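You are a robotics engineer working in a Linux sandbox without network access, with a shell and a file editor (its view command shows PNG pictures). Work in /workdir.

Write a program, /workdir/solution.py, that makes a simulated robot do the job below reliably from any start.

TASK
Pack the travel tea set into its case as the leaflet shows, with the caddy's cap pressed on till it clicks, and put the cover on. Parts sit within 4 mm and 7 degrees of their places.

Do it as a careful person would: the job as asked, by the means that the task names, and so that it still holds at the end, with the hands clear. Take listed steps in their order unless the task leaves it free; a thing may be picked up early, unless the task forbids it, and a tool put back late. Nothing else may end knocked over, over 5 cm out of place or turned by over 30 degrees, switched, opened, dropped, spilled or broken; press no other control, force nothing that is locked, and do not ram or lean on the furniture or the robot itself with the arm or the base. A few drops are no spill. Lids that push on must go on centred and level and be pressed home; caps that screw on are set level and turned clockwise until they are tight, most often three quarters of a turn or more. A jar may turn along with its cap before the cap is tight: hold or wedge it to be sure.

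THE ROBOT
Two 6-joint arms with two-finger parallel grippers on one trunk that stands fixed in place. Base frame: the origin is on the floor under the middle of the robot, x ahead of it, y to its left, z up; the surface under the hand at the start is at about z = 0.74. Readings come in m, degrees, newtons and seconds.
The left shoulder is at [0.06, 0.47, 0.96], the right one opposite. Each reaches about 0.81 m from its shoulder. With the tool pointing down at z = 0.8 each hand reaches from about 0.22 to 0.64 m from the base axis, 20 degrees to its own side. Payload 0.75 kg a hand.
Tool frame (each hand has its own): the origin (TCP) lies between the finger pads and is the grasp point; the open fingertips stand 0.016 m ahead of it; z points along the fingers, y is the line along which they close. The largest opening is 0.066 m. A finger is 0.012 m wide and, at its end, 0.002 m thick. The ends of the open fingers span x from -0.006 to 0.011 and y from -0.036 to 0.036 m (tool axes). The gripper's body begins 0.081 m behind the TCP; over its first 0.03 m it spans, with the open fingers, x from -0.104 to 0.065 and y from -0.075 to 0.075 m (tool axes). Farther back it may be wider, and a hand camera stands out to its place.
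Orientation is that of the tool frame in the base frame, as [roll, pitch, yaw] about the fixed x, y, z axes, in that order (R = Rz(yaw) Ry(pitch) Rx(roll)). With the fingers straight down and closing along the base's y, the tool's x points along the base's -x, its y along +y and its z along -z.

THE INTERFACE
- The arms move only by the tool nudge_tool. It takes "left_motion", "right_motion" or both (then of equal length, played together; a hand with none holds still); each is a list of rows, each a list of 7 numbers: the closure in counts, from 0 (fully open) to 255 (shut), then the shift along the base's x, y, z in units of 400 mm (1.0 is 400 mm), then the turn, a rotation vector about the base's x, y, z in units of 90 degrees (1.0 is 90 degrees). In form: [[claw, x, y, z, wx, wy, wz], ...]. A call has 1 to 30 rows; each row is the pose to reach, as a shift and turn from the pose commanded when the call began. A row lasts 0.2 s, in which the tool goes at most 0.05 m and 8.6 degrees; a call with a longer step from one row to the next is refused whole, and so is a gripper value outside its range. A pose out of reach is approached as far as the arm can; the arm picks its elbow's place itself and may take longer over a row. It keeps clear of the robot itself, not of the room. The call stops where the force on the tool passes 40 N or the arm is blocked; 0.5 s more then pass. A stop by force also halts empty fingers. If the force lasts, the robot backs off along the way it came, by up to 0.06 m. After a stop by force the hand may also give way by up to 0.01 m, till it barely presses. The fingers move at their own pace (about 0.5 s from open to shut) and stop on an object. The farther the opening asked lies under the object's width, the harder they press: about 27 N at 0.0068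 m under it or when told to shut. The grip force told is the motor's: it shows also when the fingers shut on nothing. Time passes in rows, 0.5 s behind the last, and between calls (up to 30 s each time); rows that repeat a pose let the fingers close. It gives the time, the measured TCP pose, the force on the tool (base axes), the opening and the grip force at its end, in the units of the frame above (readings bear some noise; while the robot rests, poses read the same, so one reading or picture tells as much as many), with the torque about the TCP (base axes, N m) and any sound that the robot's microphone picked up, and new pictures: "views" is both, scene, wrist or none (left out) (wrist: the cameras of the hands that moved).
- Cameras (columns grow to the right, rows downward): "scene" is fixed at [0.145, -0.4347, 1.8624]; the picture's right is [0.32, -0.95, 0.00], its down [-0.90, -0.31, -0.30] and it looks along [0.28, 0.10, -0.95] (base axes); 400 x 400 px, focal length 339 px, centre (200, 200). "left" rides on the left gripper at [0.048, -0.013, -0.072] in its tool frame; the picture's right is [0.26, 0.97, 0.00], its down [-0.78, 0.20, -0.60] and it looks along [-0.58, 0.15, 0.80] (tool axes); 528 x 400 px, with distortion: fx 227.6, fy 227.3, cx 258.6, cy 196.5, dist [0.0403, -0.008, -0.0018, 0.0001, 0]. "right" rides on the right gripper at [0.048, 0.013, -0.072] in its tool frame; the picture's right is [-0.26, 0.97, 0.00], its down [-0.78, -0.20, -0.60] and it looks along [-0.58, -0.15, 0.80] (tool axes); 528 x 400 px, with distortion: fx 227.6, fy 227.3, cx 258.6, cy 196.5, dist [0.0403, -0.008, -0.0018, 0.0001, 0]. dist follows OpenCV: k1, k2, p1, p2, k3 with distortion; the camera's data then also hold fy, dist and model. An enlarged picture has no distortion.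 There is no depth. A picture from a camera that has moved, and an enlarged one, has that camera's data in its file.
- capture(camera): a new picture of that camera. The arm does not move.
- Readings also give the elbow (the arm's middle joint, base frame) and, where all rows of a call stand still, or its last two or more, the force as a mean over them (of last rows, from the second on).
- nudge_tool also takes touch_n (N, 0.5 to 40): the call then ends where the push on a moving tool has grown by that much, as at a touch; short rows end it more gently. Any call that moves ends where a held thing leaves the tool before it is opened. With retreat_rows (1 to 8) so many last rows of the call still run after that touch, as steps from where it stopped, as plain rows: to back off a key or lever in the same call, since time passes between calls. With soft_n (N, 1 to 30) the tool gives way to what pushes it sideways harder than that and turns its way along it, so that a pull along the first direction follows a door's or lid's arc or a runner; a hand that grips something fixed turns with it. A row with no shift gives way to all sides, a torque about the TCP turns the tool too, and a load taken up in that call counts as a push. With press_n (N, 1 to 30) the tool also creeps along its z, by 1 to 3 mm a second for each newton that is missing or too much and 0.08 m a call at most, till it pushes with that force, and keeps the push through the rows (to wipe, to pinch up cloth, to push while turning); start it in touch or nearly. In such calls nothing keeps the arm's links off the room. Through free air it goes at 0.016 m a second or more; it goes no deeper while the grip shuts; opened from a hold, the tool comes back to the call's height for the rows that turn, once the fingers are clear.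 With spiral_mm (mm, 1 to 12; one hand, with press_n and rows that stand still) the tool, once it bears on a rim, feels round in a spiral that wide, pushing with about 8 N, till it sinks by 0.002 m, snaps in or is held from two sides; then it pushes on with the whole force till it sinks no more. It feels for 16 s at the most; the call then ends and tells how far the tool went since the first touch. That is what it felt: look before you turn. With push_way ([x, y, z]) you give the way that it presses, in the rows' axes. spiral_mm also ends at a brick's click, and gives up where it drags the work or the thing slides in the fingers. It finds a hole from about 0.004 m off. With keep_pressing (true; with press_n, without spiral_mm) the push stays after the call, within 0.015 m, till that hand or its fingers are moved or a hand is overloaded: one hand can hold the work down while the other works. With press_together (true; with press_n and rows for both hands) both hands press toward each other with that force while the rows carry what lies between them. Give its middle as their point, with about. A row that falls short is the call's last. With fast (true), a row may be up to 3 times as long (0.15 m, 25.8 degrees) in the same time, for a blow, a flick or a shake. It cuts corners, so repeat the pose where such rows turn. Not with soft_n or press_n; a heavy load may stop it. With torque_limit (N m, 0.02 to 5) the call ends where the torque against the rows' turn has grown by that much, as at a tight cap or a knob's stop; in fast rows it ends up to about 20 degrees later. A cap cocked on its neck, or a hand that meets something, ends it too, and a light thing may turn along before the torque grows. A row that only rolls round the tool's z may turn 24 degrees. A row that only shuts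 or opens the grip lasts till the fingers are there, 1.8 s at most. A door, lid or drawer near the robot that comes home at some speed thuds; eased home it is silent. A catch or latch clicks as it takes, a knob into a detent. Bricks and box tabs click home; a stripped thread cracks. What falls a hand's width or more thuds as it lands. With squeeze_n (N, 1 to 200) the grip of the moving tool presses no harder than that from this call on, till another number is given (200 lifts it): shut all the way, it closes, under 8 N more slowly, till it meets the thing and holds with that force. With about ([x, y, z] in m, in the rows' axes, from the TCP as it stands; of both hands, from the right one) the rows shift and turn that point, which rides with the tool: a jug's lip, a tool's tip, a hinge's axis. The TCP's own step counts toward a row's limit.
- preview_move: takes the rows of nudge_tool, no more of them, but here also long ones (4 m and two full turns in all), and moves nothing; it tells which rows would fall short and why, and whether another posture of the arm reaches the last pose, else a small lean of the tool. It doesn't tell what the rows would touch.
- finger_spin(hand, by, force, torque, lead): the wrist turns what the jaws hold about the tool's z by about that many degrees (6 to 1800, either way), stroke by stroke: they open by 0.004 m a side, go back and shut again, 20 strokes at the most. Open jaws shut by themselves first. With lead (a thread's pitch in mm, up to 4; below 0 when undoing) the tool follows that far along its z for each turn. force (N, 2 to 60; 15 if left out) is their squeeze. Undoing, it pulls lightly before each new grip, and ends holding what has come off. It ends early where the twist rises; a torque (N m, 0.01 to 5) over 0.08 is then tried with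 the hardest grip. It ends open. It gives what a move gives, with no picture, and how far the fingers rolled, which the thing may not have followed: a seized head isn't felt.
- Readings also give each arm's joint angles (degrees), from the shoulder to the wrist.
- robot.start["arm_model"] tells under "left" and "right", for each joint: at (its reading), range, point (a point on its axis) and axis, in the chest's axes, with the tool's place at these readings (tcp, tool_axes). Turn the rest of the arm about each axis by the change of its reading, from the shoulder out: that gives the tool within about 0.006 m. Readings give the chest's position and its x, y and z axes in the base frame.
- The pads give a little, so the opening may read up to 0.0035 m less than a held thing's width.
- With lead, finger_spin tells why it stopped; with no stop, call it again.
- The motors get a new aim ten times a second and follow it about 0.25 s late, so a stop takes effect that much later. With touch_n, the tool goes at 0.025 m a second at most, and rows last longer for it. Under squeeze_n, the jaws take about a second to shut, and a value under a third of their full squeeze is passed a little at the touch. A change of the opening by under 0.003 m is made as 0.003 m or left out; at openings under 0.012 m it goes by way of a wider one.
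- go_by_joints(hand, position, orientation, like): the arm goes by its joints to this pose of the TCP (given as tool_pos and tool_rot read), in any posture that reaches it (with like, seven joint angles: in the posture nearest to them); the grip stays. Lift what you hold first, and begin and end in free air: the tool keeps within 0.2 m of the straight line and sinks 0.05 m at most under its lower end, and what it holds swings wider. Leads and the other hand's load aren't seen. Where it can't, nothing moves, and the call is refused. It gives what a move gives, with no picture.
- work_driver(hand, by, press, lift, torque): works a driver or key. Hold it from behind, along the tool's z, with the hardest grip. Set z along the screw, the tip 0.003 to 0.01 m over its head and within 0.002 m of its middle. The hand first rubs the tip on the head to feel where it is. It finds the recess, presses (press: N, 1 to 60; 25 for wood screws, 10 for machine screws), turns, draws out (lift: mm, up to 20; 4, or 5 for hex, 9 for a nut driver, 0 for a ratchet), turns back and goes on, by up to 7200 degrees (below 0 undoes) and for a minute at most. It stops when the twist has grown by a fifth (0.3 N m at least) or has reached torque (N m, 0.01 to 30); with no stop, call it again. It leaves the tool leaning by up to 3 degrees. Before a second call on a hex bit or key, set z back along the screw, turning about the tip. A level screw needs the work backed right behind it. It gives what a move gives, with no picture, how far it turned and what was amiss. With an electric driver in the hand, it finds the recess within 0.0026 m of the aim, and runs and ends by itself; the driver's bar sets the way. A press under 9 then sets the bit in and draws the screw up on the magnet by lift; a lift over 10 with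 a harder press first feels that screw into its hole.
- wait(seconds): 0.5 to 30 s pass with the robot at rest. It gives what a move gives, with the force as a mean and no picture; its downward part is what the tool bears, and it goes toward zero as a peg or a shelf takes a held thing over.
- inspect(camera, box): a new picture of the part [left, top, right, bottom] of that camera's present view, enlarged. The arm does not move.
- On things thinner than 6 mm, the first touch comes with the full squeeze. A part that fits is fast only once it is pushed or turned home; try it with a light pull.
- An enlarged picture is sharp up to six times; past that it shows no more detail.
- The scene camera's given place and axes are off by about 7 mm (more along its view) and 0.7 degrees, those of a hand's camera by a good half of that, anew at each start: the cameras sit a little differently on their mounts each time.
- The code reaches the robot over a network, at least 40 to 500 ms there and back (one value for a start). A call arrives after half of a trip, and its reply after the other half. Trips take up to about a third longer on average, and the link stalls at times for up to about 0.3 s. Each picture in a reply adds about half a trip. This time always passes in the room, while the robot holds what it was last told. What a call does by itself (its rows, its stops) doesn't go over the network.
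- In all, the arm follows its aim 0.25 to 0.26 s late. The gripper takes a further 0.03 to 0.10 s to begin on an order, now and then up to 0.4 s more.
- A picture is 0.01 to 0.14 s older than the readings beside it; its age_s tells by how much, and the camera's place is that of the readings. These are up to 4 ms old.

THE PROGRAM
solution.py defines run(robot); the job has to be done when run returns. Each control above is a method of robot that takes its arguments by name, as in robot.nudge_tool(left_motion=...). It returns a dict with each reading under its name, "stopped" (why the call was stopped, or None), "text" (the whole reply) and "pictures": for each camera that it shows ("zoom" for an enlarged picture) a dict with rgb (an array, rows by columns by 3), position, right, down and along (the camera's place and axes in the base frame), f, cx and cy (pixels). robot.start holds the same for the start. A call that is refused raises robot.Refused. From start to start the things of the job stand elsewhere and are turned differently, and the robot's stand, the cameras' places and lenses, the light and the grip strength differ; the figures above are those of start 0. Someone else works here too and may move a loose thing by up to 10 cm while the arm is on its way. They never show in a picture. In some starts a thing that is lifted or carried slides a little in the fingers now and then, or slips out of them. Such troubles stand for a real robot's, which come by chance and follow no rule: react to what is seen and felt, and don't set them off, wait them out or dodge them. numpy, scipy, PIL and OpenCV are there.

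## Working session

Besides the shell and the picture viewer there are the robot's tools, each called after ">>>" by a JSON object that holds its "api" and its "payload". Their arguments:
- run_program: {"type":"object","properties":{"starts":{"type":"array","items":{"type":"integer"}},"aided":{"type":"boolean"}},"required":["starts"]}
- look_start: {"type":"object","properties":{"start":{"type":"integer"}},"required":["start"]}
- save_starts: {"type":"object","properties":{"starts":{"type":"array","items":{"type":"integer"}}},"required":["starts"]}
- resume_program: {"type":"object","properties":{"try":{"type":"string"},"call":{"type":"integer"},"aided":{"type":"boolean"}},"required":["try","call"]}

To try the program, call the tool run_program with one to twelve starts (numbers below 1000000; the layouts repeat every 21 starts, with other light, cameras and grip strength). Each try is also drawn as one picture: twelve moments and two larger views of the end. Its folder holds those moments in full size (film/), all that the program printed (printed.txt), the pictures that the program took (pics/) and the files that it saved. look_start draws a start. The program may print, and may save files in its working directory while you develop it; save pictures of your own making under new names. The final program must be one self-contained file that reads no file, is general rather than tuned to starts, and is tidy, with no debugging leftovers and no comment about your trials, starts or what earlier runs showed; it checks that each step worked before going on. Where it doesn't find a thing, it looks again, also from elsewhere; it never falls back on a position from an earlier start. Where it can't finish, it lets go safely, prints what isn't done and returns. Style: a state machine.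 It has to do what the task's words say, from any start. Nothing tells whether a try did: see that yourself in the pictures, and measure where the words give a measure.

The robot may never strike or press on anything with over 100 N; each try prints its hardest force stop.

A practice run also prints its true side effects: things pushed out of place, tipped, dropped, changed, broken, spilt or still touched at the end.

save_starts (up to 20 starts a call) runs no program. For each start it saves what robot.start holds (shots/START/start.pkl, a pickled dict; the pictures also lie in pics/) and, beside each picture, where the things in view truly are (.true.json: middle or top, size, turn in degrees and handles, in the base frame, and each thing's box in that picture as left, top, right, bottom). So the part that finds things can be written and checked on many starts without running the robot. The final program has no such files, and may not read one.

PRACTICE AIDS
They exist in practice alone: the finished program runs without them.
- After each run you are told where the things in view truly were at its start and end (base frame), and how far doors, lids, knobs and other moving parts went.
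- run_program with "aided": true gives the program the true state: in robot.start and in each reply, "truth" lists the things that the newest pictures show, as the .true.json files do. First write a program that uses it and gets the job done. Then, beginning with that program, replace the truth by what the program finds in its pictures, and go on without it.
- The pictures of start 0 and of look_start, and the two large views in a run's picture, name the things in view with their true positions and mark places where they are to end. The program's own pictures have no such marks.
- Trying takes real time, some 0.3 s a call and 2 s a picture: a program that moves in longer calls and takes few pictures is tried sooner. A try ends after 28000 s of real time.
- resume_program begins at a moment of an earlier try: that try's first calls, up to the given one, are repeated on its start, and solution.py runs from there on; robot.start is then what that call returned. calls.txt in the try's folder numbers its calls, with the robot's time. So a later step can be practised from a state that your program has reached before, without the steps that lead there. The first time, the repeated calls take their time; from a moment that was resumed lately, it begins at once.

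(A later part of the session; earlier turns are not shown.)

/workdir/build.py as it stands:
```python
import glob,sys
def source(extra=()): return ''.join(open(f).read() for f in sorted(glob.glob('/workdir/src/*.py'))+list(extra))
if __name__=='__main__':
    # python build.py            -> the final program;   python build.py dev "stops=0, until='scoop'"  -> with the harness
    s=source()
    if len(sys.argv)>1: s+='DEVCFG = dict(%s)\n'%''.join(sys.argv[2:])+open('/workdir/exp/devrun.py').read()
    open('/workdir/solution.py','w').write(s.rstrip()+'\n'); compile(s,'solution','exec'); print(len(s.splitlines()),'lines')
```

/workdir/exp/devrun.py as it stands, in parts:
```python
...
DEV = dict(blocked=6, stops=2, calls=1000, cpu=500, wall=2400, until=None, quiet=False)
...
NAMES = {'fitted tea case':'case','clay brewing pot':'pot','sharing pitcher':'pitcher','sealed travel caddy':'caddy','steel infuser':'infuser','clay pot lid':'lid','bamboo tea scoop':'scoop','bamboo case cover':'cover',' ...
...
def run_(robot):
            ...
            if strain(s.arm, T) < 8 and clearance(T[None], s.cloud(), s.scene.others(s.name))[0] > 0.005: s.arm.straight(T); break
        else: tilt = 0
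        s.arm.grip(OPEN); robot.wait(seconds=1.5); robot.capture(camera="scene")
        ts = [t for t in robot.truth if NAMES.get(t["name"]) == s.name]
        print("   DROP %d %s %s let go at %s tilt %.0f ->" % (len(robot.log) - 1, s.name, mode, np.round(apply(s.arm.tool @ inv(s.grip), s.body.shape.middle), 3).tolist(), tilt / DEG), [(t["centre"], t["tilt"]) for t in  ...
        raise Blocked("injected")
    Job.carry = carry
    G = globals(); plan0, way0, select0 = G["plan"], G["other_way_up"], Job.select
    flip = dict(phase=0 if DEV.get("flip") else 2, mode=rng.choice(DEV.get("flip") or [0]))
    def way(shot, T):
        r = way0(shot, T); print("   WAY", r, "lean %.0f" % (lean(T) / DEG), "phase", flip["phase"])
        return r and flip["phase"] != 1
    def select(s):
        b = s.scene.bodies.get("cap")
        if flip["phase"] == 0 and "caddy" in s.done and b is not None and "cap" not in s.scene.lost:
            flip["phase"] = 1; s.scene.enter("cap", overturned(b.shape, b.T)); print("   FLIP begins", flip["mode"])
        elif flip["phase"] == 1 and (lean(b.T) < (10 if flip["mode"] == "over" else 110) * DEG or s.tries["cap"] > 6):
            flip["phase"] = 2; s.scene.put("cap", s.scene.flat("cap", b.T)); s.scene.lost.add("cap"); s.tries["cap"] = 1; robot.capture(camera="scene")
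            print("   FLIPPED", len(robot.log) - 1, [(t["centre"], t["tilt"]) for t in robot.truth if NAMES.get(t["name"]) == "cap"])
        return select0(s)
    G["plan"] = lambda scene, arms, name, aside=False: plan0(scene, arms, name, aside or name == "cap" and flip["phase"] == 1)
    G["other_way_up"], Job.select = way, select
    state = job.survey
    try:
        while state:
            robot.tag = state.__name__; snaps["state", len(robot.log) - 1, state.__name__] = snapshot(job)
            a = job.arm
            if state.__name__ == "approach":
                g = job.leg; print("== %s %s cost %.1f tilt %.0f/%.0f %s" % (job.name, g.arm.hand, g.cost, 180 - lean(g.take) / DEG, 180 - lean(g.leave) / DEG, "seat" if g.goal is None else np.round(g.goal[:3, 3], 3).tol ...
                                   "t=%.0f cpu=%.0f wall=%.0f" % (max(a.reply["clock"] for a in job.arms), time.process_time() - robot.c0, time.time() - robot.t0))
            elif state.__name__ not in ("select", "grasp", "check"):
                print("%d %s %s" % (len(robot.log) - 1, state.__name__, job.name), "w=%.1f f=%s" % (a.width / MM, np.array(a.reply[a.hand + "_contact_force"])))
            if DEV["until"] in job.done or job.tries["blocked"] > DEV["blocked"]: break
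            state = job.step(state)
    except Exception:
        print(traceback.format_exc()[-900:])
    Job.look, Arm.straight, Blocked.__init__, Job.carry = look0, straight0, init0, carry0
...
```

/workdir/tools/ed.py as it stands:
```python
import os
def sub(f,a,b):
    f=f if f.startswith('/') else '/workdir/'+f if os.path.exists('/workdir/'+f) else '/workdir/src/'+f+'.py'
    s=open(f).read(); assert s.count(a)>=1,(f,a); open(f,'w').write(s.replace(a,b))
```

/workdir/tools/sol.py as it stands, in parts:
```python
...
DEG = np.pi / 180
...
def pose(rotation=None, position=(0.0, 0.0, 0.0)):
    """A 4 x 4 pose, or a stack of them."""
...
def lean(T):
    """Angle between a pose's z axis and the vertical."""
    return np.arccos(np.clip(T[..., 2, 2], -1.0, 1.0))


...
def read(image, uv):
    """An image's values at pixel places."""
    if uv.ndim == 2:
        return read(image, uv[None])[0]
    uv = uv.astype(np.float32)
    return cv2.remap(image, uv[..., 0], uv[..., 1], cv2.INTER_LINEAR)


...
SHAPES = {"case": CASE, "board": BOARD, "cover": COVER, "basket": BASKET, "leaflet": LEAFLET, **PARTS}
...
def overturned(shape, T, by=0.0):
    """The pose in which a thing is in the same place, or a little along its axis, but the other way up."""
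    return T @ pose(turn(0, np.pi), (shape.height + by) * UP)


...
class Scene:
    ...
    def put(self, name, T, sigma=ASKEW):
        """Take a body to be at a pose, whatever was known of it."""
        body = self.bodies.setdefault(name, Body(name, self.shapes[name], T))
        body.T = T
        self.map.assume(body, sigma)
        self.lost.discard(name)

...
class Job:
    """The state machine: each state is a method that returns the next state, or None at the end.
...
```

```bash
cd /workdir && sed -n 34,75p runs/035_start8/trace.txt | cut -c1-170; echo ......; sed -n '/FLIPPED/,$p' runs/035_start17/trace.txt | cut -c1-170 | head -110
```

```text
   FLIP begins over
== cap left cost 31.6 tilt 38/53 [0.31, -0.097, 0.763] t=236 cpu=68 wall=370
   WAY True lean 173 phase 1
   look 104: 7 seen | cap 0.78 [-0.4  0.8  0.2] tilt 173/0 
   WAY True lean 179 phase 1
   look 106: 4 seen | cap 0.99 [-2.4  2.2 -2.5] tilt 175/0 
109 carry cap w=44.4 f=[-4.1  2.2  5.6]
   look 111: 6 seen  | held 0.86 [-0.9  2.1 -0.3] tilt 174/0 grip [ 0.1  0.2  1.1  0.1  1.2 -0.1]
113 line_up cap w=44.4 f=[  7.8 -11.2  -5.5]
   look 114: 2 seen  | held 0.85 [-0.5  0.3  0.1] tilt 91/85 grip [ 0.2  0.1  0.9 -0.3  0.6 -0.1]
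   look 116: 1 seen  | held 0.88 [0.1 0.2 0.8] tilt 90/85 grip [ 0.2  0.2  0.9  0.   0.5 -0.1]
116 set_down cap w=44.4 f=[-5.8  9.   5.7]
      117 miss [-0.7  0.1 -0.4] f [-6.8  7.8  6.1] gap 0.0
      118 miss [-0.3 -1.3  3.4] f [-5.9  7.9  8.2] gap 1.7
118 release cap w=44.4 f=[-5.9  7.9  8.2]
   look 122: 0 seen | cap UNSEEN [ -1.3 -31.4  16.7] tilt 89/180 
122 search cap w=58.5 f=[ 6.8 -9.3 -6.3]
   look 129: 3 seen LOST {'cap'}  
   look 131: 2 seen LOST {'cap'}  
   look 133: 2 seen LOST {'cap'}  
== cap right cost 16.8 tilt 15/20 [0.304, -0.066, 0.763] t=349 cpu=114 wall=555
   look 137: 1 seen | cap UNSEEN [  81.4 -188.9   12.9] tilt 124/180 
137 search cap w=61.6 f=[-1.7 -0.7  3. ]
   look 143: 2 seen LOST {'cap'}  
   look 145: 2 seen LOST {'cap'}  
   look 147: 1 seen LOST {'cap'}  
147 search cap w=65.6 f=[-8.4 -1.7 -1.5]
   look 153: 2 seen LOST {'cap'}  
   look 155: 4 seen LOST {'cap'}  
   look 157: 4 seen LOST {'cap'}  
   look 159: 4 seen LOST {'cap'}  
   look 161: 6 seen LOST {'cap'}  
   look 163: 2 seen LOST {'cap'}  
   look 165: 5 seen LOST {'cap'}  
   look 167: 4 seen LOST {'cap'}  
   look 169: 6 seen LOST {'cap'}  
   look 173: 1 seen LOST {'cap'}  
   look 175: 1 seen LOST {'cap'}  
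   look 177: 2 seen LOST {'cap'}  
   look 179: 2 seen LOST {'cap'}  
   look 181: 2 seen LOST {'cap'}  
   look 183: 2 seen LOST {'cap'}  
......
   FLIPPED 150 [([0.386, -0.106, 0.748], 180)]
150 search cap w=58.0 f=[ 1.9  3.4 -5.9]
   look 154: 2 seen LOST {'cap'}  
   look 156: 2 seen LOST {'cap'}  
   look 158: 2 seen LOST {'cap'}  
158 preview cap w=66.0 f=[-9.5 -7.3 -1.7]
   look 161: 2 seen | case 0.86 [-1.5  1.9 -0.2] tilt 0/0 yaw 0.1 
   look 162: 3 seen | caddy 0.80 [0.4 2.6 0.5] tilt 0/0 
== cap right cost 0.3 tilt 0/0 seat t=389 cpu=105 wall=578
   WAY True lean 7 phase 2
   look 166: 5 seen | cap 0.87 [-2.1  1.  -1.2] tilt 173/180 
166 make_room cap w=62.0 f=[ 5.4  6.4 -0.9]
166 search cap w=62.0 f=[ 5.4  6.4 -0.9]
   look 170: 2 seen LOST {'cap'}  
   look 172: 2 seen LOST {'cap'}  
   look 174: 2 seen LOST {'cap'}  
174 preview cap w=66.0 f=[-8.5 -6.  -1.6]
   look 177: 2 seen | case 0.88 [-1.6  2.2 -0.1] tilt 0/0 yaw 0.1 
   look 178: 3 seen | caddy 0.90 [0.1 2.6 0.7] tilt 0/0 
== cap right cost 3.7 tilt 33/33 seat t=457 cpu=170 wall=739
   look 182: 1 seen LOST {'cap'} | cap UNSEEN [  12.5 -160.6   43.7] tilt 65/180 
182 preview cap w=62.0 f=[-0.7 -0.7 -5.9]
   look 185: 2 seen | case 0.88 [-2.   2.1  0. ] tilt 0/0 yaw 0.1 
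   look 186: 3 seen | caddy 0.84 [-0.3  2.5  0.8] tilt 0/0 
== cap right cost 0.4 tilt 7/9 seat t=471 cpu=173 wall=751
   look 190: 2 seen | cap UNSEEN [ 72.8 -32.9  29.7] tilt 16/180 
190 preview cap w=62.0 f=[ 9.7  8.9 -2.8]
   look 193: 2 seen | case 0.88 [-1.8  2.2  0.1] tilt 0/0 yaw 0.0 
   look 194: 3 seen | caddy 0.86 [0.1 2.7 0.9] tilt 0/0 
== cap right cost 0.3 tilt 0/0 seat t=485 cpu=176 wall=762
   WAY True lean 8 phase 2
   look 198: 5 seen | cap 0.87 [-2.5  1.  -0.8] tilt 172/180 
== cap right cost 42.4 tilt 30/54 [0.31, -0.068, 0.763] t=492 cpu=204 wall=830
   WAY False lean 179 phase 2
   look 202: 3 seen | cap 0.98 [-2.1  1.2  0.3] tilt 180/180 
   WAY False lean 180 phase 2
   look 204: 2 seen | cap 0.93 [-2.4  1.   0.4] tilt 180/180 
   BLOCKED 204 ('out of reach',) ['approach', 'settle', 'straight', 'straight', 'follow']
Held up: out of reach
204 recover cap w=62.0 f=[-6.4 -5.5  2.5]
== cap left cost 28.6 tilt 52/38 [0.31, -0.052, 0.763] t=533 cpu=231 wall=897
   WAY False lean 180 phase 2
   look 212: 5 seen | cap 0.76 [-3.6  1.3  0.4] tilt 180/180 
   WAY False lean 179 phase 2
   look 214: 3 seen | cap 0.76 [-3.3  1.   0.1] tilt 180/180 
218 carry cap w=44.6 f=[-5.8 18.1  6. ]
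   look 220: 4 seen  | held 0.73 [-3.1  1.4 -0.2] tilt 179/179 grip [0.2 0.2 1.2 0.3 0.4 0.1]
223 line_up cap w=44.6 f=[-4.7  9.3  3. ]
   look 224: 1 seen  | held 0.86 [-3.4  1.3  1.1] tilt 90/90 grip [-0.2  0.2  2.1  0.2  0.   0.1]
   look 226: 2 seen  | held 0.80 [-3.   1.4  1.3] tilt 90/90 grip [-0.2  0.2  2.1  0.1 -0.   0.2]
226 set_down cap w=44.6 f=[-3.5  7.5  5.1]
      227 miss [ 0.4 -0.6  1.2] f [-5.7  7.1  3.9] gap 0.6
      228 miss [ 0.3 -1.2  2.5] f [-1.6  2.6  6.1] gap 1.4
228 release cap w=44.6 f=[-1.6  2.6  6.1]
   WAY False lean 89 phase 2
   look 232: 2 seen | cap 0.82 [-3.   1.9 -0.8] tilt 90/90 
232 preview cap w=58.6 f=[ 5.1 -9.5 -6.3]
   look 239: 2 seen | case 0.82 [-2.5  1.4  0.1] tilt 0/0 yaw 0.4 
   look 240: 3 seen | caddy 0.84 [-0.2  2.   0.8] tilt 0/0 
== cap right cost 8.9 tilt 38/52 seat t=642 cpu=241 wall=998
   WAY False lean 90 phase 2
   look 245: 2 seen | cap 0.81 [-3.1  1.1 -0.5] tilt 90/90 
   WAY False lean 90 phase 2
   look 247: 2 seen | cap 0.87 [-3.1  0.9 -0.1] tilt 90/90 
250 carry cap w=44.3 f=[-2.1 -4.4  2.7]
   look 252: 2 seen  | held 0.92 [-2.1  1.1  1.7] tilt 90/89 grip [ 0.3 -0.1  0.   0.2 -0.1  0.1]
254 line_up cap w=44.3 f=[-11.9  -6.    2.1]
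   look 255: 3 seen | case 0.84 [-2.4  1.1  0.1] tilt 0/0 yaw 0.4 | held 0.93 [-0.3  3.4 -0.2] tilt 0/0 grip [ 0.2 -0.1  0.1  0.2 -0.1  0.1]
   look 257: 3 seen | case 0.82 [-2.1  1.1  0.1] tilt 0/0 yaw 0.2 | held 0.93 [-0.3  2.8 -0.6] tilt 0/0 grip [ 0.2 -0.1  0.1  0.2 -0.1  0.1]
   look 259: 3 seen | case 0.90 [-2.   1.3  0.1] tilt 0/0 yaw 0.2 | held 0.93 [-0.1  2.5 -0.5] tilt 0/0 grip [ 0.3 -0.1  0.   0.1 -0.1  0.1]
259 insert cap w=44.3 f=[-6.4 -3.7  2.7]
      260 miss [ 1.7  1.9 -0.3] f [1.2 0.6 1.5] gap 13.4
      261 miss [-1.3 -1.  -1.8] f [ 5.   3.2 -5.2] gap 11.9
      262 miss [-0.9 -0.7 -0.8] f [-0.5 -0.7 -4.2] gap 12.8
      263 miss [-0.2 -0.  -0.8] f [ 1.5  1.  -2.2] gap 12.8
      264 miss [-0.1  0.2  1.1] f [-10.3  -6.7   4.2] gap 4.2
      265 miss [0.8 0.8 2. ] f [-2.6 -2.   4. ] gap 0.2
   look 266: 3 seen  | held 0.90 [-0.9  3.6 -0.5] tilt 1/1 grip [-0.  -0.1  0.5  0.3 -0.2  0. ]
   TEXT 270 heard: snap
      271 miss [-0.4  0.1  0.2] f [ 4.1  4.8 -0.5] gap -0.6
271 release cap w=44.3 f=[ 4.1  4.8 -0.5]
   WAY False lean 0 phase 2
   look 275: 3 seen | cap 0.83 [-0.5  2.1  0.3] tilt 0/0 
275 accept cap w=58.3 f=[-1.7 -1.3 -6.3]
275 finish cap w=58.3 f=[-1.7 -1.3 -6.3]
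END calls=278 t=705 cpu=243 wall=1071 left: ['scoop', 'green cup', 'blue cup', 'white cup', 'black cup', 'pot', 'pitcher', 'infuser', 'lid', 'cover'] {'cap': 9, ('search'
```

```bash
cd /workdir/tools && cat > e_cap2.py <<'EOF'
from ed import sub
D='/workdir/exp/devrun.py'
s=open(D).read(); a=s.index('    flip = dict(phase='); b=s.index('    state = job.survey')
s=s[:a]+'''    flip = dict(phase=0 if DEV.get("flip") else 2, mode=rng.choice(DEV.get("flip") or [0]))
    if flip["mode"] == "drop": flip["phase"] = 2; todo["cap"] = rng.choice(["lift", "way", "goal", "seat"])
    def way(shot, T):
        r = way0(shot, T); print("   WAY", r, "lean %.0f" % (lean(T) / DEG), "phase", flip["phase"])
        return r
    def select(s):
        b = s.scene.bodies.get("cap")
        if flip["phase"] == 0 and "caddy" in s.done and b is not None and "cap" not in s.scene.lost:
            flip["phase"] = 1; print("   FLIP begins", flip["mode"])
        elif flip["phase"] == 1 and (lean(b.T) > (160 if flip["mode"] == "over" else 70) * DEG or s.tries["cap"] > 6):
            flip["phase"] = 2; s.scene.put("cap", pose(None, b.middle + [0.02, -0.02, 0.07])); s.scene.lost.add("cap"); s.tries["cap"] = 1; robot.capture(camera="scene")
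            print("   FLIPPED", len(robot.log) - 1, [(t["centre"], t["tilt"]) for t in robot.truth if NAMES.get(t["name"]) == "cap"])
        return select0(s)
    def plan(scene, arms, name, aside=False):
        if name != "cap" or flip["phase"] != 1: return plan0(scene, arms, name, aside)
        b, O = scene.bodies["cap"], overturned(SHAPES["cap"], np.eye(4)); T = b.T; b.T = T @ O
        g = plan0(scene, arms, name, True); b.T = T
        if g: g.origin, g.grip, g.goal = T, O @ g.grip, g.goal @ O
        return g
    G["plan"], G["other_way_up"], Job.select = plan, way, select
'''+s[b:]
open(D,'w').write(s)
EOF
python e_cap2.py && cd .. && python build.py dev 'steps=[["caddy"],["cap"]], flip=["over","over","lying","drop","drop"], tilt=(35,60), cpu=1200, wall=2600, blocked=8, stops=3'
```

```text
2178 lines
```

>>> {"api": "run_program", "payload": {"starts": [336,1,2,4,5,7,8,9,11,15,19,3], "aided": true}}

```text
start 336: the program ran to its end; ended at 644 s after 249 calls; force stops 0; side effects: none; picture: runs/036_start336/film.png
truly, at the start (base frame, m): fitted tea case middle [0.482, -0.362, 0.753], turned -105.0 degrees; clay brewing pot middle [0.676, 0.064, 0.763], turned 24.0 degrees; sharing pitcher middle [0.581, 0.1, 0.778], turned -126.0 degrees; sealed travel caddy middle [0.598, -0.131, 0.779], turned 46.0 degrees; tasting cup middle [0.433, -0.103, 0.765], turned 92.0 degrees; tasting cup middle [0.42, 0.062, 0.765], turned -90.0 degrees; tasting cup middle [0.313, -0.139, 0.765], turned -67.0 degrees; tasting cup middle [0.42, -0.03, 0.765], turned -90.0 degrees; steel infuser middle [0.5, -0.122, 0.766], turned -90.0 degrees; clay pot lid middle [0.5, 0.062, 0.761], turned -90.0 degrees; bamboo tea scoop middle [0.323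, 0.012, 0.755], turned -25.0 degrees; bamboo case cover middle [0.473, -0.697, 0.8], turned 178.0 degrees; travel caddy cap middle [0.497, -0.012, 0.756], turned -4.0 degrees; travel tea set leaflet middle [0.767, -0.347, 0.873], turned -89.0 degrees; checked towel middle [0.394, 0.3, 0.762], its own corners [[0.302, 0.399, 0.771], [0.302, 0.193, 0.774], [0.489, 0.206, 0.746], [0.5, 0.417, 0.746]], 36% lying open; bamboo washing basket middle [0.5, 0.3, 0.777], turned -90.0 degrees
truly, at the end (base frame, m): fitted tea case middle [0.482, -0.362, 0.753], turned -105.0 degrees; clay brewing pot middle [0.676, 0.064, 0.763], turned 24.0 degrees; sharing pitcher middle [0.581, 0.1, 0.778], turned -126.0 degrees; sealed travel caddy middle [0.504, -0.463, 0.781], turned 22.0 degrees; tasting cup middle [0.433, -0.103, 0.765], turned 92.0 degrees; tasting cup middle [0.42, 0.062, 0.765], turned -90.0 degrees; tasting cup middle [0.313, -0.139, 0.765], turned -67.0 degrees; tasting cup middle [0.42, -0.03, 0.765], turned -90.0 degrees; steel infuser middle [0.5, -0.122, 0.766], turned -90.0 degrees; clay pot lid middle [0.5, 0.062, 0.761], turned -90.0 degrees; bamboo tea scoop middle [0.323, 0.012, 0.755], turned -25.0 degrees; bamboo case cover middle [0.473, -0.697, 0.8], turned 178.0 degrees; travel caddy cap middle [0.504, -0.463, 0.81], turned 23.0 degrees
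247 finish cap w=57.8 f=[-0.7 -1.3 -5.7]
END calls=250 t=644 cpu=138 wall=1014 left: ['scoop', 'green cup', 'blue cup', 'white cup', 'black cup', 'pot', 'pitcher', 'infuser', 'lid', 'cover'] {'cap': 4, ('search', 'cap'): 2}

start 1: the program ran to its end; ended at 353 s after 185 calls; force stops 0; side effects: none; picture: runs/036_start1/film.png
truly, at the start (base frame, m): fitted tea case middle [0.495, -0.157, 0.753], turned -91.0 degrees; clay brewing pot middle [0.678, 0.139, 0.763], turned 75.0 degrees; sharing pitcher middle [0.58, 0.262, 0.778], turned -90.0 degrees; sealed travel caddy middle [0.675, 0.254, 0.771], turned 175.0 degrees; tasting cup middle [0.348, 0.188, 0.765], turned 116.0 degrees; tasting cup middle [0.42, 0.262, 0.765], turned -90.0 degrees; tasting cup middle [0.343, 0.006, 0.76], turned -150.0 degrees; tasting cup middle [0.499, 0.198, 0.765], turned -89.0 degrees; steel infuser middle [0.5, 0.078, 0.766], turned -90.0 degrees; clay pot lid middle [0.5, 0.262, 0.761], turned -90.0 degrees; bamboo tea scoop middle [0.314, 0.113, 0.755], turned 13.0 degrees; bamboo case cover middle [0.44, -0.528, 0.8], turned -120.0 degrees; travel caddy cap middle [0.564, 0.177, 0.756], turned 79.0 degrees; tea ware board middle [0.46, 0.17, 0.744], turned -90.0 degrees
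truly, at the end (base frame, m): fitted tea case middle [0.495, -0.158, 0.753], turned -91.0 degrees; clay brewing pot middle [0.678, 0.139, 0.763], turned 75.0 degrees; sharing pitcher middle [0.58, 0.262, 0.778], turned -90.0 degrees; sealed travel caddy middle [0.54, -0.25, 0.781], turned 114.0 degrees; tasting cup middle [0.348, 0.188, 0.765], turned 116.0 degrees; tasting cup middle [0.42, 0.262, 0.765], turned -90.0 degrees; tasting cup middle [0.343, 0.006, 0.76], turned -150.0 degrees; tasting cup middle [0.499, 0.198, 0.765], turned -89.0 degrees; clay pot lid middle [0.5, 0.262, 0.761], turned -90.0 degrees; bamboo tea scoop middle [0.314, 0.113, 0.755], turned 13.0 degrees; bamboo case cover middle [0.44, -0.528, 0.8], turned -120.0 degrees; travel caddy cap middle [0.54, -0.25, 0.81], turned -5.0 degrees; checked towel middle [0.394, 0.5, 0.762], its own corners [[0.302, 0.599, 0.771], [0.302, 0.393, 0.774], [0.489, 0.406, 0.746], [0.5, 0.617, 0.746]], 36% lying open; bamboo washing basket middle [0.5, 0.5, 0.777], turned -90.0 degrees
183 finish cap w=58.4 f=[ 0.5 -0.7 -5.1]
END calls=186 t=353 cpu=62 wall=551 left: ['scoop', 'green cup', 'blue cup', 'white cup', 'black cup', 'pot', 'pitcher', 'infuser', 'lid', 'cover'] {'cap': 3, 'blocked': 1, ('search', 'cap'): 2}

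start 2: the program ran to its end; ended at 409 s after 192 calls; force stops 0; side effects: none; picture: runs/036_start2/film.png
truly, at the start (base frame, m): fitted tea case middle [0.48, -0.354, 0.753], turned -86.0 degrees; clay brewing pot middle [0.58, -0.03, 0.771], turned -90.0 degrees; sharing pitcher middle [0.652, -0.014, 0.77], turned -96.0 degrees; sealed travel caddy middle [0.58, -0.122, 0.779], turned -90.0 degrees; tasting cup middle [0.292, -0.198, 0.757], turned -115.0 degrees; tasting cup middle [0.404, 0.052, 0.765], turned 140.0 degrees; tasting cup middle [0.34, -0.122, 0.765], turned -90.0 degrees; tasting cup middle [0.42, -0.03, 0.765], turned -90.0 degrees; steel infuser middle [0.585, 0.069, 0.766], turned -144.0 degrees; clay pot lid middle [0.5, 0.062, 0.761], turned -90.0 degrees; bamboo tea scoop middle [0.34, 0.02, 0.755], turned -90.0 degrees; bamboo case cover middle [0.451, -0.704, 0.8], turned -54.0 degrees; travel caddy cap middle [0.5, -0.03, 0.756], turned -90.0 degrees; tea ware board middle [0.46, -0.03, 0.744], turned -90.0 degrees; checked towel middle [0.394, 0.3, 0.762], its own corners [[0.302, 0.399, 0.771], [0.302, 0.193, 0.774], [0.489, 0.206, 0.746], [0.5, 0.417, 0.746]], 36% lying open; bamboo washing basket middle [0.5, 0.3, 0.777], turned -90.0 degrees
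truly, at the end (base frame, m): fitted tea case middle [0.48, -0.354, 0.753], turned -86.0 degrees; clay brewing pot middle [0.58, -0.03, 0.771], turned -90.0 degrees; sharing pitcher middle [0.652, -0.014, 0.77], turned -96.0 degrees; sealed travel caddy middle [0.534, -0.442, 0.781], turned -120.0 degrees; tasting cup middle [0.292, -0.198, 0.757], turned -115.0 degrees; tasting cup middle [0.404, 0.052, 0.765], turned 140.0 degrees; tasting cup middle [0.34, -0.122, 0.765], turned -90.0 degrees; tasting cup middle [0.42, -0.03, 0.765], turned -90.0 degrees; steel infuser middle [0.585, 0.069, 0.766], turned -144.0 degrees; clay pot lid middle [0.5, 0.062, 0.761], turned -90.0 degrees; bamboo tea scoop middle [0.34, 0.02, 0.755], turned -90.0 degrees; bamboo case cover middle [0.451, -0.704, 0.8], turned -54.0 degrees; travel caddy cap middle [0.534, -0.442, 0.81], turned -69.0 degrees
191 finish cap w=58.3 f=[-1.6  1.4 -4.8]
END calls=193 t=409 cpu=90 wall=706 left: ['scoop', 'green cup', 'blue cup', 'white cup', 'black cup', 'pot', 'pitcher', 'infuser', 'lid', 'cover'] {'cap': 4, ('search', 'cap'): 2}

start 4: the program ran to its end; ended at 582 s after 219 calls; force stops 0; side effects: none; picture: runs/036_start4/film.png
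truly, at the start (base frame, m): fitted tea case middle [0.508, -0.169, 0.753], turned -88.0 degrees; clay brewing pot middle [0.595, 0.181, 0.771], turned 164.0 degrees; sharing pitcher middle [0.58, 0.262, 0.778], turned -90.0 degrees; sealed travel caddy middle [0.676, 0.256, 0.771], turned -121.0 degrees; tasting cup middle [0.413, 0.091, 0.765], turned 30.0 degrees; tasting cup middle [0.42, 0.262, 0.765], turned -90.0 degrees; tasting cup middle [0.304, 0.042, 0.765], turned -174.0 degrees; tasting cup middle [0.42, 0.17, 0.765], turned -90.0 degrees; steel infuser middle [0.583, 0.083, 0.766], turned -166.0 degrees; clay pot lid middle [0.5, 0.262, 0.761], turned -90.0 degrees; bamboo tea scoop middle [0.347, 0.194, 0.755], turned -97.0 degrees; bamboo case cover middle [0.451, -0.509, 0.8], turned 42.0 degrees; travel caddy cap middle [0.5, 0.17, 0.756], turned -90.0 degrees; tea ware board middle [0.46, 0.17, 0.744], turned -90.0 degrees; checked towel middle [0.394, 0.5, 0.762], its own corners [[0.302, 0.599, 0.771], [0.302, 0.393, 0.774], [0.489, 0.406, 0.746], [0.5, 0.617, 0.746]], 36% lying open; bamboo washing basket middle [0.5, 0.5, 0.777], turned -90.0 degrees
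truly, at the end (base frame, m): fitted tea case middle [0.508, -0.169, 0.753], turned -88.0 degrees; clay brewing pot middle [0.595, 0.181, 0.771], turned 164.0 degrees; sharing pitcher middle [0.58, 0.262, 0.778], turned -90.0 degrees; sealed travel caddy middle [0.559, -0.259, 0.781], turned 165.0 degrees; tasting cup middle [0.42, 0.262, 0.765], turned -90.0 degrees; tasting cup middle [0.304, 0.042, 0.765], turned -174.0 degrees; steel infuser middle [0.583, 0.083, 0.766], turned -166.0 degrees; bamboo tea scoop middle [0.347, 0.194, 0.755], turned -97.0 degrees; bamboo case cover middle [0.451, -0.509, 0.8], turned 42.0 degrees; travel caddy cap middle [0.559, -0.259, 0.81], turned 60.0 degrees; checked towel middle [0.394, 0.5, 0.762], its own corners [[0.302, 0.599, 0.771], [0.302, 0.393, 0.774], [0.489, 0.406, 0.746], [0.5, 0.617, 0.746]], 36% lying open; bamboo washing basket middle [0.5, 0.5, 0.777], turned -90.0 degrees
217 finish cap w=58.3 f=[ 0.3 -0.2 -5.3]
END calls=220 t=582 cpu=102 wall=847 left: ['scoop', 'green cup', 'blue cup', 'white cup', 'black cup', 'pot', 'pitcher', 'infuser', 'lid', 'cover'] {'caddy': 3, 'cap': 6, 'blocked': 1, ('search', 'cap'): 2}

start 5: the program ran to its end; ended at 409 s after 178 calls; force stops 0; side effects: none; picture: runs/036_start5/film.png
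truly, at the start (base frame, m): fitted tea case middle [0.465, -0.171, 0.753], turned 0.0 degrees; clay brewing pot middle [0.669, 0.265, 0.763], turned -90.0 degrees; sharing pitcher middle [0.666, 0.175, 0.77], turned -61.0 degrees; sealed travel caddy middle [0.58, 0.078, 0.779], turned -90.0 degrees; tasting cup middle [0.42, 0.078, 0.765], turned -90.0 degrees; tasting cup middle [0.42, 0.262, 0.765], turned -90.0 degrees; tasting cup middle [0.275, 0.101, 0.76], turned 110.0 degrees; tasting cup middle [0.463, 0.167, 0.765], turned 8.0 degrees; steel infuser middle [0.5, 0.078, 0.766], turned -90.0 degrees; clay pot lid middle [0.5, 0.262, 0.761], turned -90.0 degrees; bamboo tea scoop middle [0.36, 0.175, 0.755], turned 146.0 degrees; bamboo case cover middle [0.437, -0.543, 0.8], turned -52.0 degrees; travel caddy cap middle [0.569, 0.141, 0.756], turned -93.0 degrees; tea ware board middle [0.46, 0.17, 0.744], turned -90.0 degrees; checked towel middle [0.394, 0.5, 0.762], its own corners [[0.302, 0.599, 0.771], [0.302, 0.393, 0.774], [0.489, 0.406, 0.746], [0.5, 0.617, 0.746]], 36% lying open; bamboo washing basket middle [0.5, 0.5, 0.777], turned -90.0 degrees
truly, at the end (base frame, m): fitted tea case middle [0.465, -0.171, 0.753], turned 0.0 degrees; clay brewing pot middle [0.669, 0.265, 0.763], turned -90.0 degrees; sharing pitcher middle [0.666, 0.175, 0.77], turned -61.0 degrees; sealed travel caddy middle [0.558, -0.124, 0.781], turned -135.0 degrees; tasting cup middle [0.42, 0.078, 0.765], turned -90.0 degrees; tasting cup middle [0.42, 0.262, 0.765], turned -90.0 degrees; tasting cup middle [0.275, 0.101, 0.76], turned 110.0 degrees; tasting cup middle [0.463, 0.167, 0.765], turned 8.0 degrees; steel infuser middle [0.5, 0.078, 0.766], turned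 -90.0 degrees; clay pot lid middle [0.5, 0.262, 0.761], turned -90.0 degrees; bamboo tea scoop middle [0.36, 0.175, 0.755], turned 146.0 degrees; bamboo case cover middle [0.437, -0.543, 0.8], turned -52.0 degrees; travel caddy cap middle [0.558, -0.124, 0.81], turned 95.0 degrees; checked towel middle [0.394, 0.5, 0.762], its own corners [[0.302, 0.599, 0.771], [0.302, 0.393, 0.774], [0.489, 0.406, 0.746], [0.5, 0.617, 0.746]], 36% lying open; bamboo washing basket middle [0.5, 0.5, 0.777], turned -90.0 degrees
176 finish cap w=58.4 f=[-0.6  0.4 -6. ]
END calls=179 t=409 cpu=97 wall=744 left: ['scoop', 'green cup', 'blue cup', 'white cup', 'black cup', 'pot', 'pitcher', 'infuser', 'lid', 'cover'] {('search', 'cap'): 2}

start 7: the program ran to its end; ended at 709 s after 227 calls; force stops 0; side effects: none; picture: runs/036_start7/film.png
truly, at the start (base frame, m): fitted tea case middle [0.475, -0.103, 0.753], turned 171.0 degrees; clay brewing pot middle [0.58, 0.27, 0.771], turned -90.0 degrees; sharing pitcher middle [0.679, 0.386, 0.77], turned -147.0 degrees; sealed travel caddy middle [0.58, 0.178, 0.779], turned -90.0 degrees; tasting cup middle [0.501, 0.146, 0.765], turned 47.0 degrees; tasting cup middle [0.42, 0.362, 0.765], turned -90.0 degrees; tasting cup middle [0.582, 0.11, 0.757], turned -107.0 degrees; tasting cup middle [0.392, 0.294, 0.765], turned 103.0 degrees; steel infuser middle [0.671, 0.292, 0.758], turned -163.0 degrees; clay pot lid middle [0.494, 0.337, 0.761], turned 145.0 degrees; bamboo tea scoop middle [0.34, 0.32, 0.755], turned -90.0 degrees; bamboo case cover middle [0.475, -0.451, 0.8], turned -117.0 degrees; travel caddy cap middle [0.508, 0.227, 0.756], turned -98.0 degrees; tea ware board middle [0.46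, 0.27, 0.744], turned -90.0 degrees
truly, at the end (base frame, m): fitted tea case middle [0.474, -0.103, 0.753], turned 171.0 degrees; sealed travel caddy middle [0.377, -0.135, 0.781], turned -147.0 degrees; tasting cup middle [0.501, 0.146, 0.765], turned 47.0 degrees; tasting cup middle [0.42, 0.362, 0.765], turned -90.0 degrees; tasting cup middle [0.582, 0.11, 0.757], turned -107.0 degrees; tasting cup middle [0.392, 0.294, 0.765], turned 103.0 degrees; clay pot lid middle [0.494, 0.337, 0.761], turned 145.0 degrees; bamboo tea scoop middle [0.34, 0.32, 0.755], turned -90.0 degrees; bamboo case cover middle [0.475, -0.451, 0.8], turned -117.0 degrees; travel caddy cap middle [0.377, -0.064, 0.774], turned -76.0 degrees; checked towel middle [0.394, 0.6, 0.762], its own corners [[0.302, 0.699, 0.771], [0.302, 0.493, 0.774], [0.489, 0.506, 0.746], [0.5, 0.717, 0.746]], 36% lying open; bamboo washing basket middle [0.5, 0.6, 0.777], turned -90.0 degrees; red t-shirt middle [0.599, 0.607, 0.783], its own corners (two of the hem, then the upper outer ends) [[0.518, 0.619, 0.747], [0.607, 0.634, 0.746], [0.618, 0.507, 0.746], [0.545, 0.683, 0.747]], the middle of its top edge [0.687, 0.547, 0.747], 16% lying open
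225 finish cap w=66.0 f=[0.8 1.4 1.9]
END calls=228 t=709 cpu=260 wall=1179 left: ['scoop', 'green cup', 'blue cup', 'white cup', 'black cup', 'pot', 'pitcher', 'cap', 'infuser', 'lid', 'cover'] {'cap': 5, 'blocked': 1, ('search', 'cap'): 6, ('search', 'case'): 6}

start 8: the program ran to its end; ended at 540 s after 209 calls; force stops 0; side effects: none; picture: runs/036_start8/film.png
truly, at the start (base frame, m): fitted tea case middle [0.504, -0.164, 0.753], turned -90.0 degrees; clay brewing pot middle [0.58, 0.17, 0.771], turned -90.0 degrees; sharing pitcher middle [0.676, 0.252, 0.77], turned 112.0 degrees; sealed travel caddy middle [0.664, 0.147, 0.771], turned -158.0 degrees; tasting cup middle [0.472, 0.076, 0.765], turned -153.0 degrees; tasting cup middle [0.42, 0.262, 0.765], turned -90.0 degrees; tasting cup middle [0.316, 0.102, 0.765], turned -65.0 degrees; tasting cup middle [0.4, 0.193, 0.765], turned -91.0 degrees; steel infuser middle [0.55, 0.078, 0.766], turned -20.0 degrees; clay pot lid middle [0.533, 0.266, 0.761], turned -39.0 degrees; bamboo tea scoop middle [0.34, 0.22, 0.755], turned -90.0 degrees; bamboo case cover middle [0.537, -0.52, 0.8], turned -160.0 degrees; travel caddy cap middle [0.464, 0.157, 0.756], turned 94.0 degrees; tea ware board middle [0.46, 0.17, 0.744], turned -90.0 degrees; checked towel middle [0.394, 0.5, 0.762], its own corners [[0.302, 0.599, 0.771], [0.302, 0.393, 0.774], [0.489, 0.406, 0.746], [0.5, 0.617, 0.746]], 36% lying open; bamboo washing basket middle [0.5, 0.5, 0.777], turned -90.0 degrees
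truly, at the end (base frame, m): fitted tea case middle [0.505, -0.164, 0.753], turned -90.0 degrees; clay brewing pot middle [0.58, 0.17, 0.771], turned -90.0 degrees; sharing pitcher middle [0.676, 0.252, 0.77], turned 112.0 degrees; sealed travel caddy middle [0.553, -0.255, 0.781], turned 143.0 degrees; tasting cup middle [0.472, 0.076, 0.765], turned -153.0 degrees; tasting cup middle [0.42, 0.262, 0.765], turned -90.0 degrees; tasting cup middle [0.316, 0.102, 0.765], turned -65.0 degrees; tasting cup middle [0.4, 0.193, 0.765], turned -91.0 degrees; steel infuser middle [0.55, 0.078, 0.766], turned -20.0 degrees; clay pot lid middle [0.533, 0.266, 0.761], turned -39.0 degrees; bamboo tea scoop middle [0.34, 0.22, 0.755], turned -90.0 degrees; bamboo case cover middle [0.537, -0.52, 0.8], turned -160.0 degrees; travel caddy cap middle [0.553, -0.255, 0.81], turned -169.0 degrees; checked towel middle [0.394, 0.5, 0.762], its own corners [[0.302, 0.599, 0.771], [0.302, 0.393, 0.774], [0.489, 0.406, 0.746], [0.5, 0.617, 0.746]], 36% lying open; bamboo washing basket middle [0.5, 0.5, 0.777], turned -90.0 degrees
207 finish cap w=66.0 f=[1.  1.2 0.4]
END calls=210 t=540 cpu=114 wall=830 left: ['scoop', 'green cup', 'blue cup', 'white cup', 'black cup', 'pot', 'pitcher', 'infuser', 'lid', 'cover'] {'caddy': 3, ('search', 'caddy'): 2, ('search', 'cap'): 2, 'press': 1}

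start 9: the program ran to its end; ended at 649 s after 245 calls; force stops 0; side effects: none; picture: runs/036_start9/film.png
truly, at the start (base frame, m): fitted tea case middle [0.474, -0.21, 0.753], turned 76.0 degrees; clay brewing pot middle [0.58, 0.17, 0.771], turned -90.0 degrees; sharing pitcher middle [0.678, 0.205, 0.77], turned -24.0 degrees; sealed travel caddy middle [0.601, 0.093, 0.779], turned -128.0 degrees; tasting cup middle [0.42, 0.078, 0.765], turned -90.0 degrees; tasting cup middle [0.392, 0.244, 0.765], turned -59.0 degrees; tasting cup middle [0.348, 0.117, 0.765], turned -92.0 degrees; tasting cup middle [0.573, 0.261, 0.765], turned 8.0 degrees; steel infuser middle [0.499, 0.1, 0.766], turned -15.0 degrees; clay pot lid middle [0.5, 0.262, 0.761], turned -90.0 degrees; bamboo tea scoop middle [0.31, 0.233, 0.755], turned 111.0 degrees; bamboo case cover middle [0.482, -0.553, 0.8], turned 17.0 degrees; travel caddy cap middle [0.5, 0.17, 0.756], turned -90.0 degrees; tea ware board middle [0.46, 0.17, 0.744], turned -90.0 degrees; checked towel middle [0.394, 0.5, 0.762], its own corners [[0.302, 0.599, 0.771], [0.302, 0.393, 0.774], [0.489, 0.406, 0.746], [0.5, 0.617, 0.746]], 36% lying open
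truly, at the end (base frame, m): fitted tea case middle [0.475, -0.21, 0.753], turned 76.0 degrees; clay brewing pot middle [0.58, 0.17, 0.771], turned -90.0 degrees; sharing pitcher middle [0.678, 0.205, 0.77], turned -24.0 degrees; sealed travel caddy middle [0.452, -0.11, 0.781], turned -121.0 degrees; tasting cup middle [0.42, 0.078, 0.765], turned -90.0 degrees; tasting cup middle [0.392, 0.244, 0.765], turned -60.0 degrees; tasting cup middle [0.348, 0.117, 0.765], turned -93.0 degrees; tasting cup middle [0.573, 0.261, 0.765], turned 8.0 degrees; steel infuser middle [0.499, 0.1, 0.766], turned -15.0 degrees; clay pot lid middle [0.5, 0.262, 0.761], turned -90.0 degrees; bamboo tea scoop middle [0.31, 0.233, 0.755], turned 111.0 degrees; bamboo case cover middle [0.482, -0.553, 0.8], turned 17.0 degrees; travel caddy cap middle [0.452, -0.11, 0.81], turned -22.0 degrees; checked towel middle [0.394, 0.5, 0.762], its own corners [[0.302, 0.599, 0.771], [0.302, 0.393, 0.774], [0.489, 0.406, 0.746], [0.5, 0.617, 0.746]], 36% lying open; bamboo washing basket middle [0.5, 0.5, 0.777], turned -90.0 degrees
243 finish cap w=58.1 f=[  7.5 -18.6  -4.3]
END calls=246 t=649 cpu=212 wall=1134 left: ['scoop', 'green cup', 'blue cup', 'white cup', 'black cup', 'pot', 'pitcher', 'infuser', 'lid', 'cover'] {'blocked': 3, ('retry', 'cap'): 3, ('search', 'cap'): 2}

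start 11: the program ran to its end; ended at 523 s after 196 calls; force stops 0; side effects: none; picture: runs/036_start11/film.png
truly, at the start (base frame, m): fitted tea case middle [0.524, -0.156, 0.753], turned -88.0 degrees; clay brewing pot middle [0.675, 0.198, 0.763], turned -104.0 degrees; sharing pitcher middle [0.638, 0.277, 0.774], turned -85.0 degrees; sealed travel caddy middle [0.58, 0.078, 0.779], turned -90.0 degrees; tasting cup middle [0.411, 0.087, 0.765], turned -85.0 degrees; tasting cup middle [0.42, 0.262, 0.765], turned -90.0 degrees; tasting cup middle [0.307, 0.012, 0.76], turned -14.0 degrees; tasting cup middle [0.42, 0.17, 0.765], turned -90.0 degrees; steel infuser middle [0.49, 0.071, 0.766], turned 167.0 degrees; clay pot lid middle [0.5, 0.262, 0.761], turned -90.0 degrees; bamboo tea scoop middle [0.303, 0.237, 0.755], turned -46.0 degrees; bamboo case cover middle [0.483, -0.489, 0.8], turned -98.0 degrees; travel caddy cap middle [0.5, 0.17, 0.756], turned -90.0 degrees; tea ware board middle [0.46, 0.17, 0.744], turned -90.0 degrees; checked towel middle [0.394, 0.5, 0.762], its own corners [[0.302, 0.599, 0.771], [0.302, 0.393, 0.774], [0.489, 0.406, 0.746], [0.5, 0.617, 0.746]], 36% lying open
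truly, at the end (base frame, m): fitted tea case middle [0.524, -0.156, 0.753], turned -88.0 degrees; clay brewing pot middle [0.675, 0.198, 0.763], turned -104.0 degrees; sharing pitcher middle [0.638, 0.277, 0.774], turned -85.0 degrees; sealed travel caddy middle [0.573, -0.246, 0.781], turned -94.0 degrees; tasting cup middle [0.411, 0.087, 0.765], turned -85.0 degrees; tasting cup middle [0.307, 0.012, 0.76], turned -14.0 degrees; tasting cup middle [0.42, 0.17, 0.765], turned -90.0 degrees; steel infuser middle [0.49, 0.071, 0.766], turned 167.0 degrees; clay pot lid middle [0.5, 0.262, 0.761], turned -90.0 degrees; bamboo case cover middle [0.483, -0.49, 0.8], turned -98.0 degrees; travel caddy cap middle [0.625, -0.328, 0.748], turned -153.0 degrees; checked towel middle [0.394, 0.5, 0.762], its own corners [[0.302, 0.599, 0.771], [0.302, 0.393, 0.774], [0.489, 0.406, 0.746], [0.5, 0.617, 0.746]], 36% lying open; bamboo washing basket middle [0.5, 0.5, 0.777], turned -90.0 degrees
193 finish cap w=62.0 f=[-0.9  0.4  2.9]
END calls=197 t=523 cpu=314 wall=1164 left: ['scoop', 'green cup', 'blue cup', 'white cup', 'black cup', 'pot', 'pitcher', 'cap', 'infuser', 'lid', 'cover'] {'cap': 10, 'blocked': 1, ('search', 'cap'): 6, 'room': 5}

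start 15: the program ran to its end; ended at 1120 s after 455 calls; force stops 0; side effects: none; picture: runs/036_start15/film.png
truly, at the start (base frame, m): fitted tea case middle [0.491, -0.148, 0.753], turned -85.0 degrees; clay brewing pot middle [0.677, 0.278, 0.763], turned -23.0 degrees; sharing pitcher middle [0.58, 0.262, 0.778], turned -90.0 degrees; sealed travel caddy middle [0.654, 0.199, 0.771], turned 0.0 degrees; tasting cup middle [0.42, 0.078, 0.765], turned -90.0 degrees; tasting cup middle [0.389, 0.245, 0.765], turned -173.0 degrees; tasting cup middle [0.347, 0.06, 0.765], turned 132.0 degrees; tasting cup middle [0.465, 0.175, 0.765], turned 50.0 degrees; steel infuser middle [0.5, 0.078, 0.766], turned -90.0 degrees; clay pot lid middle [0.5, 0.262, 0.761], turned -90.0 degrees; bamboo tea scoop middle [0.308, 0.245, 0.755], turned 108.0 degrees; bamboo case cover middle [0.498, -0.524, 0.8], turned -95.0 degrees; travel caddy cap middle [0.574, 0.141, 0.756], turned -177.0 degrees; tea ware board middle [0.46, 0.17, 0.744], turned -90.0 degrees; checked towel middle [0.394, 0.5, 0.762], its own corners [[0.302, 0.599, 0.771], [0.302, 0.393, 0.774], [0.489, 0.406, 0.746], [0.5, 0.617, 0.746]], 36% lying open; bamboo washing basket middle [0.5, 0.5, 0.777], turned -90.0 degrees
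truly, at the end (base frame, m): fitted tea case middle [0.491, -0.148, 0.753], turned -85.0 degrees; clay brewing pot middle [0.677, 0.278, 0.763], turned -23.0 degrees; sharing pitcher middle [0.58, 0.262, 0.778], turned -90.0 degrees; sealed travel caddy middle [0.547, -0.234, 0.781], turned -76.0 degrees; tasting cup middle [0.42, 0.078, 0.765], turned -90.0 degrees; tasting cup middle [0.389, 0.245, 0.765], turned -173.0 degrees; tasting cup middle [0.347, 0.06, 0.765], turned 132.0 degrees; tasting cup middle [0.465, 0.175, 0.765], turned 50.0 degrees; steel infuser middle [0.5, 0.078, 0.766], turned -90.0 degrees; clay pot lid middle [0.5, 0.262, 0.761], turned -90.0 degrees; bamboo tea scoop middle [0.308, 0.245, 0.755], turned 108.0 degrees; bamboo case cover middle [0.498, -0.524, 0.8], turned -95.0 degrees; travel caddy cap middle [0.547, -0.234, 0.81], turned -169.0 degrees; checked towel middle [0.394, 0.5, 0.762], its own corners [[0.302, 0.599, 0.771], [0.302, 0.393, 0.774], [0.489, 0.406, 0.746], [0.5, 0.617, 0.746]], 36% lying open; bamboo washing basket middle [0.5, 0.5, 0.777], turned -90.0 degrees
453 finish cap w=58.0 f=[ 7.5  3.6 -3.6]
END calls=456 t=1119 cpu=309 wall=1735 left: ['scoop', 'green cup', 'blue cup', 'white cup', 'black cup', 'pot', 'pitcher', 'infuser', 'lid', 'cover'] {'cap': 3, ('search', 'cap'): 2}

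start 19: the program ran to its end; ended at 556 s after 233 calls; force stops 0; side effects: none; picture: runs/036_start19/film.png
truly, at the start (base frame, m): fitted tea case middle [0.473, -0.21, 0.753], turned -85.0 degrees; clay brewing pot middle [0.67, 0.235, 0.763], turned 29.0 degrees; sharing pitcher middle [0.583, 0.3, 0.778], turned 4.0 degrees; sealed travel caddy middle [0.675, 0.13, 0.771], turned 142.0 degrees; tasting cup middle [0.386, 0.091, 0.765], turned -125.0 degrees; tasting cup middle [0.42, 0.262, 0.765], turned -90.0 degrees; tasting cup middle [0.328, 0.01, 0.757], turned 70.0 degrees; tasting cup middle [0.427, 0.181, 0.765], turned 57.0 degrees; steel infuser middle [0.5, 0.078, 0.766], turned -90.0 degrees; clay pot lid middle [0.5, 0.262, 0.761], turned -90.0 degrees; bamboo tea scoop middle [0.289, 0.191, 0.752], turned -103.0 degrees; bamboo case cover middle [0.527, -0.551, 0.8], turned 16.0 degrees; travel caddy cap middle [0.506, 0.152, 0.756], turned 131.0 degrees; tea ware board middle [0.46, 0.17, 0.744], turned -90.0 degrees
truly, at the end (base frame, m): fitted tea case middle [0.473, -0.21, 0.753], turned -85.0 degrees; clay brewing pot middle [0.67, 0.235, 0.763], turned 29.0 degrees; sharing pitcher middle [0.583, 0.3, 0.778], turned 4.0 degrees; sealed travel caddy middle [0.53, -0.297, 0.781], turned 126.0 degrees; tasting cup middle [0.386, 0.091, 0.765], turned -125.0 degrees; tasting cup middle [0.42, 0.262, 0.765], turned -90.0 degrees; tasting cup middle [0.328, 0.01, 0.757], turned 70.0 degrees; tasting cup middle [0.414, -0.011, 0.757], turned 17.0 degrees; steel infuser middle [0.5, 0.078, 0.766], turned -90.0 degrees; clay pot lid middle [0.5, 0.262, 0.761], turned -90.0 degrees; bamboo tea scoop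 middle [0.289, 0.191, 0.752], turned -103.0 degrees; bamboo case cover middle [0.527, -0.551, 0.8], turned 16.0 degrees; travel caddy cap middle [0.53, -0.297, 0.81], turned 125.0 degrees; checked towel middle [0.394, 0.5, 0.762], its own corners [[0.302, 0.599, 0.771], [0.302, 0.393, 0.774], [0.489, 0.406, 0.746], [0.5, 0.617, 0.746]], 36% lying open; bamboo washing basket middle [0.5, 0.5, 0.777], turned -90.0 degrees
231 finish cap w=58.3 f=[ 3.3  1.1 -5.2]
END calls=234 t=556 cpu=188 wall=1068 left: ['scoop', 'green cup', 'blue cup', 'white cup', 'black cup', 'pot', 'pitcher', 'infuser', 'lid', 'cover'] {'cap': 7, 'blocked': 1, ('search', 'cap'): 4, 'room': 2}

start 3: the program ran to its end; ended at 752 s after 278 calls; force stops 0; side effects: tc caddy cap on the floor; picture: runs/036_start3/film.png
truly, at the start (base frame, m): fitted tea case middle [0.567, -0.213, 0.753], turned -89.0 degrees; clay brewing pot middle [0.64, 0.062, 0.771], turned -141.0 degrees; sharing pitcher middle [0.63, 0.212, 0.778], turned -90.0 degrees; sealed travel caddy middle [0.724, 0.216, 0.771], turned -85.0 degrees; tasting cup middle [0.47, 0.028, 0.765], turned -90.0 degrees; tasting cup middle [0.47, 0.212, 0.765], turned -90.0 degrees; tasting cup middle [0.388, -0.034, 0.761], turned -163.0 degrees; tasting cup middle [0.48, 0.11, 0.765], turned -72.0 degrees; steel infuser middle [0.55, 0.028, 0.766], turned -90.0 degrees; clay pot lid middle [0.55, 0.212, 0.761], turned -90.0 degrees; bamboo tea scoop middle [0.412, 0.133, 0.755], turned -91.0 degrees; bamboo case cover middle [0.492, -0.561, 0.8], turned 129.0 degrees; travel caddy cap middle [0.55, 0.12, 0.756], turned -90.0 degrees; tea ware board middle [0.51, 0.12, 0.744], turned -90.0 degrees;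 checked towel middle [0.444, 0.45, 0.762], its own corners [[0.352, 0.549, 0.771], [0.352, 0.343, 0.774], [0.539, 0.356, 0.746], [0.55, 0.567, 0.746]], 36% lying open
truly, at the end (base frame, m): fitted tea case middle [0.567, -0.213, 0.753], turned -89.0 degrees; clay brewing pot middle [0.64, 0.062, 0.771], turned -141.0 degrees; sharing pitcher middle [0.63, 0.212, 0.778], turned -90.0 degrees; sealed travel caddy middle [0.616, -0.304, 0.781], turned -165.0 degrees; tasting cup middle [0.47, 0.028, 0.765], turned -90.0 degrees; tasting cup middle [0.47, 0.212, 0.765], turned -90.0 degrees; tasting cup middle [0.388, -0.034, 0.761], turned -163.0 degrees; tasting cup middle [0.48, 0.11, 0.765], turned -72.0 degrees; steel infuser middle [0.55, 0.028, 0.766], turned -90.0 degrees; clay pot lid middle [0.55, 0.212, 0.761], turned -90.0 degrees; bamboo tea scoop middle [0.412, 0.133, 0.755], turned -91.0 degrees; bamboo case cover middle [0.492, -0.561, 0.8], turned 129.0 degrees; checked towel middle [0.444, 0.45, 0.762], its own corners [[0.352, 0.549, 0.771], [0.352, 0.343, 0.774], [0.539, 0.356, 0.746], [0.55, 0.567, 0.746]], 36% lying open
276 finish cap w=61.6 f=[0.5 0.3 3.6]
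END calls=279 t=752 cpu=258 wall=1225 left: ['scoop', 'green cup', 'blue cup', 'white cup', 'black cup', 'pot', 'pitcher', 'cap', 'infuser', 'lid', 'cover'] {('search', 'cap'): 6}
```

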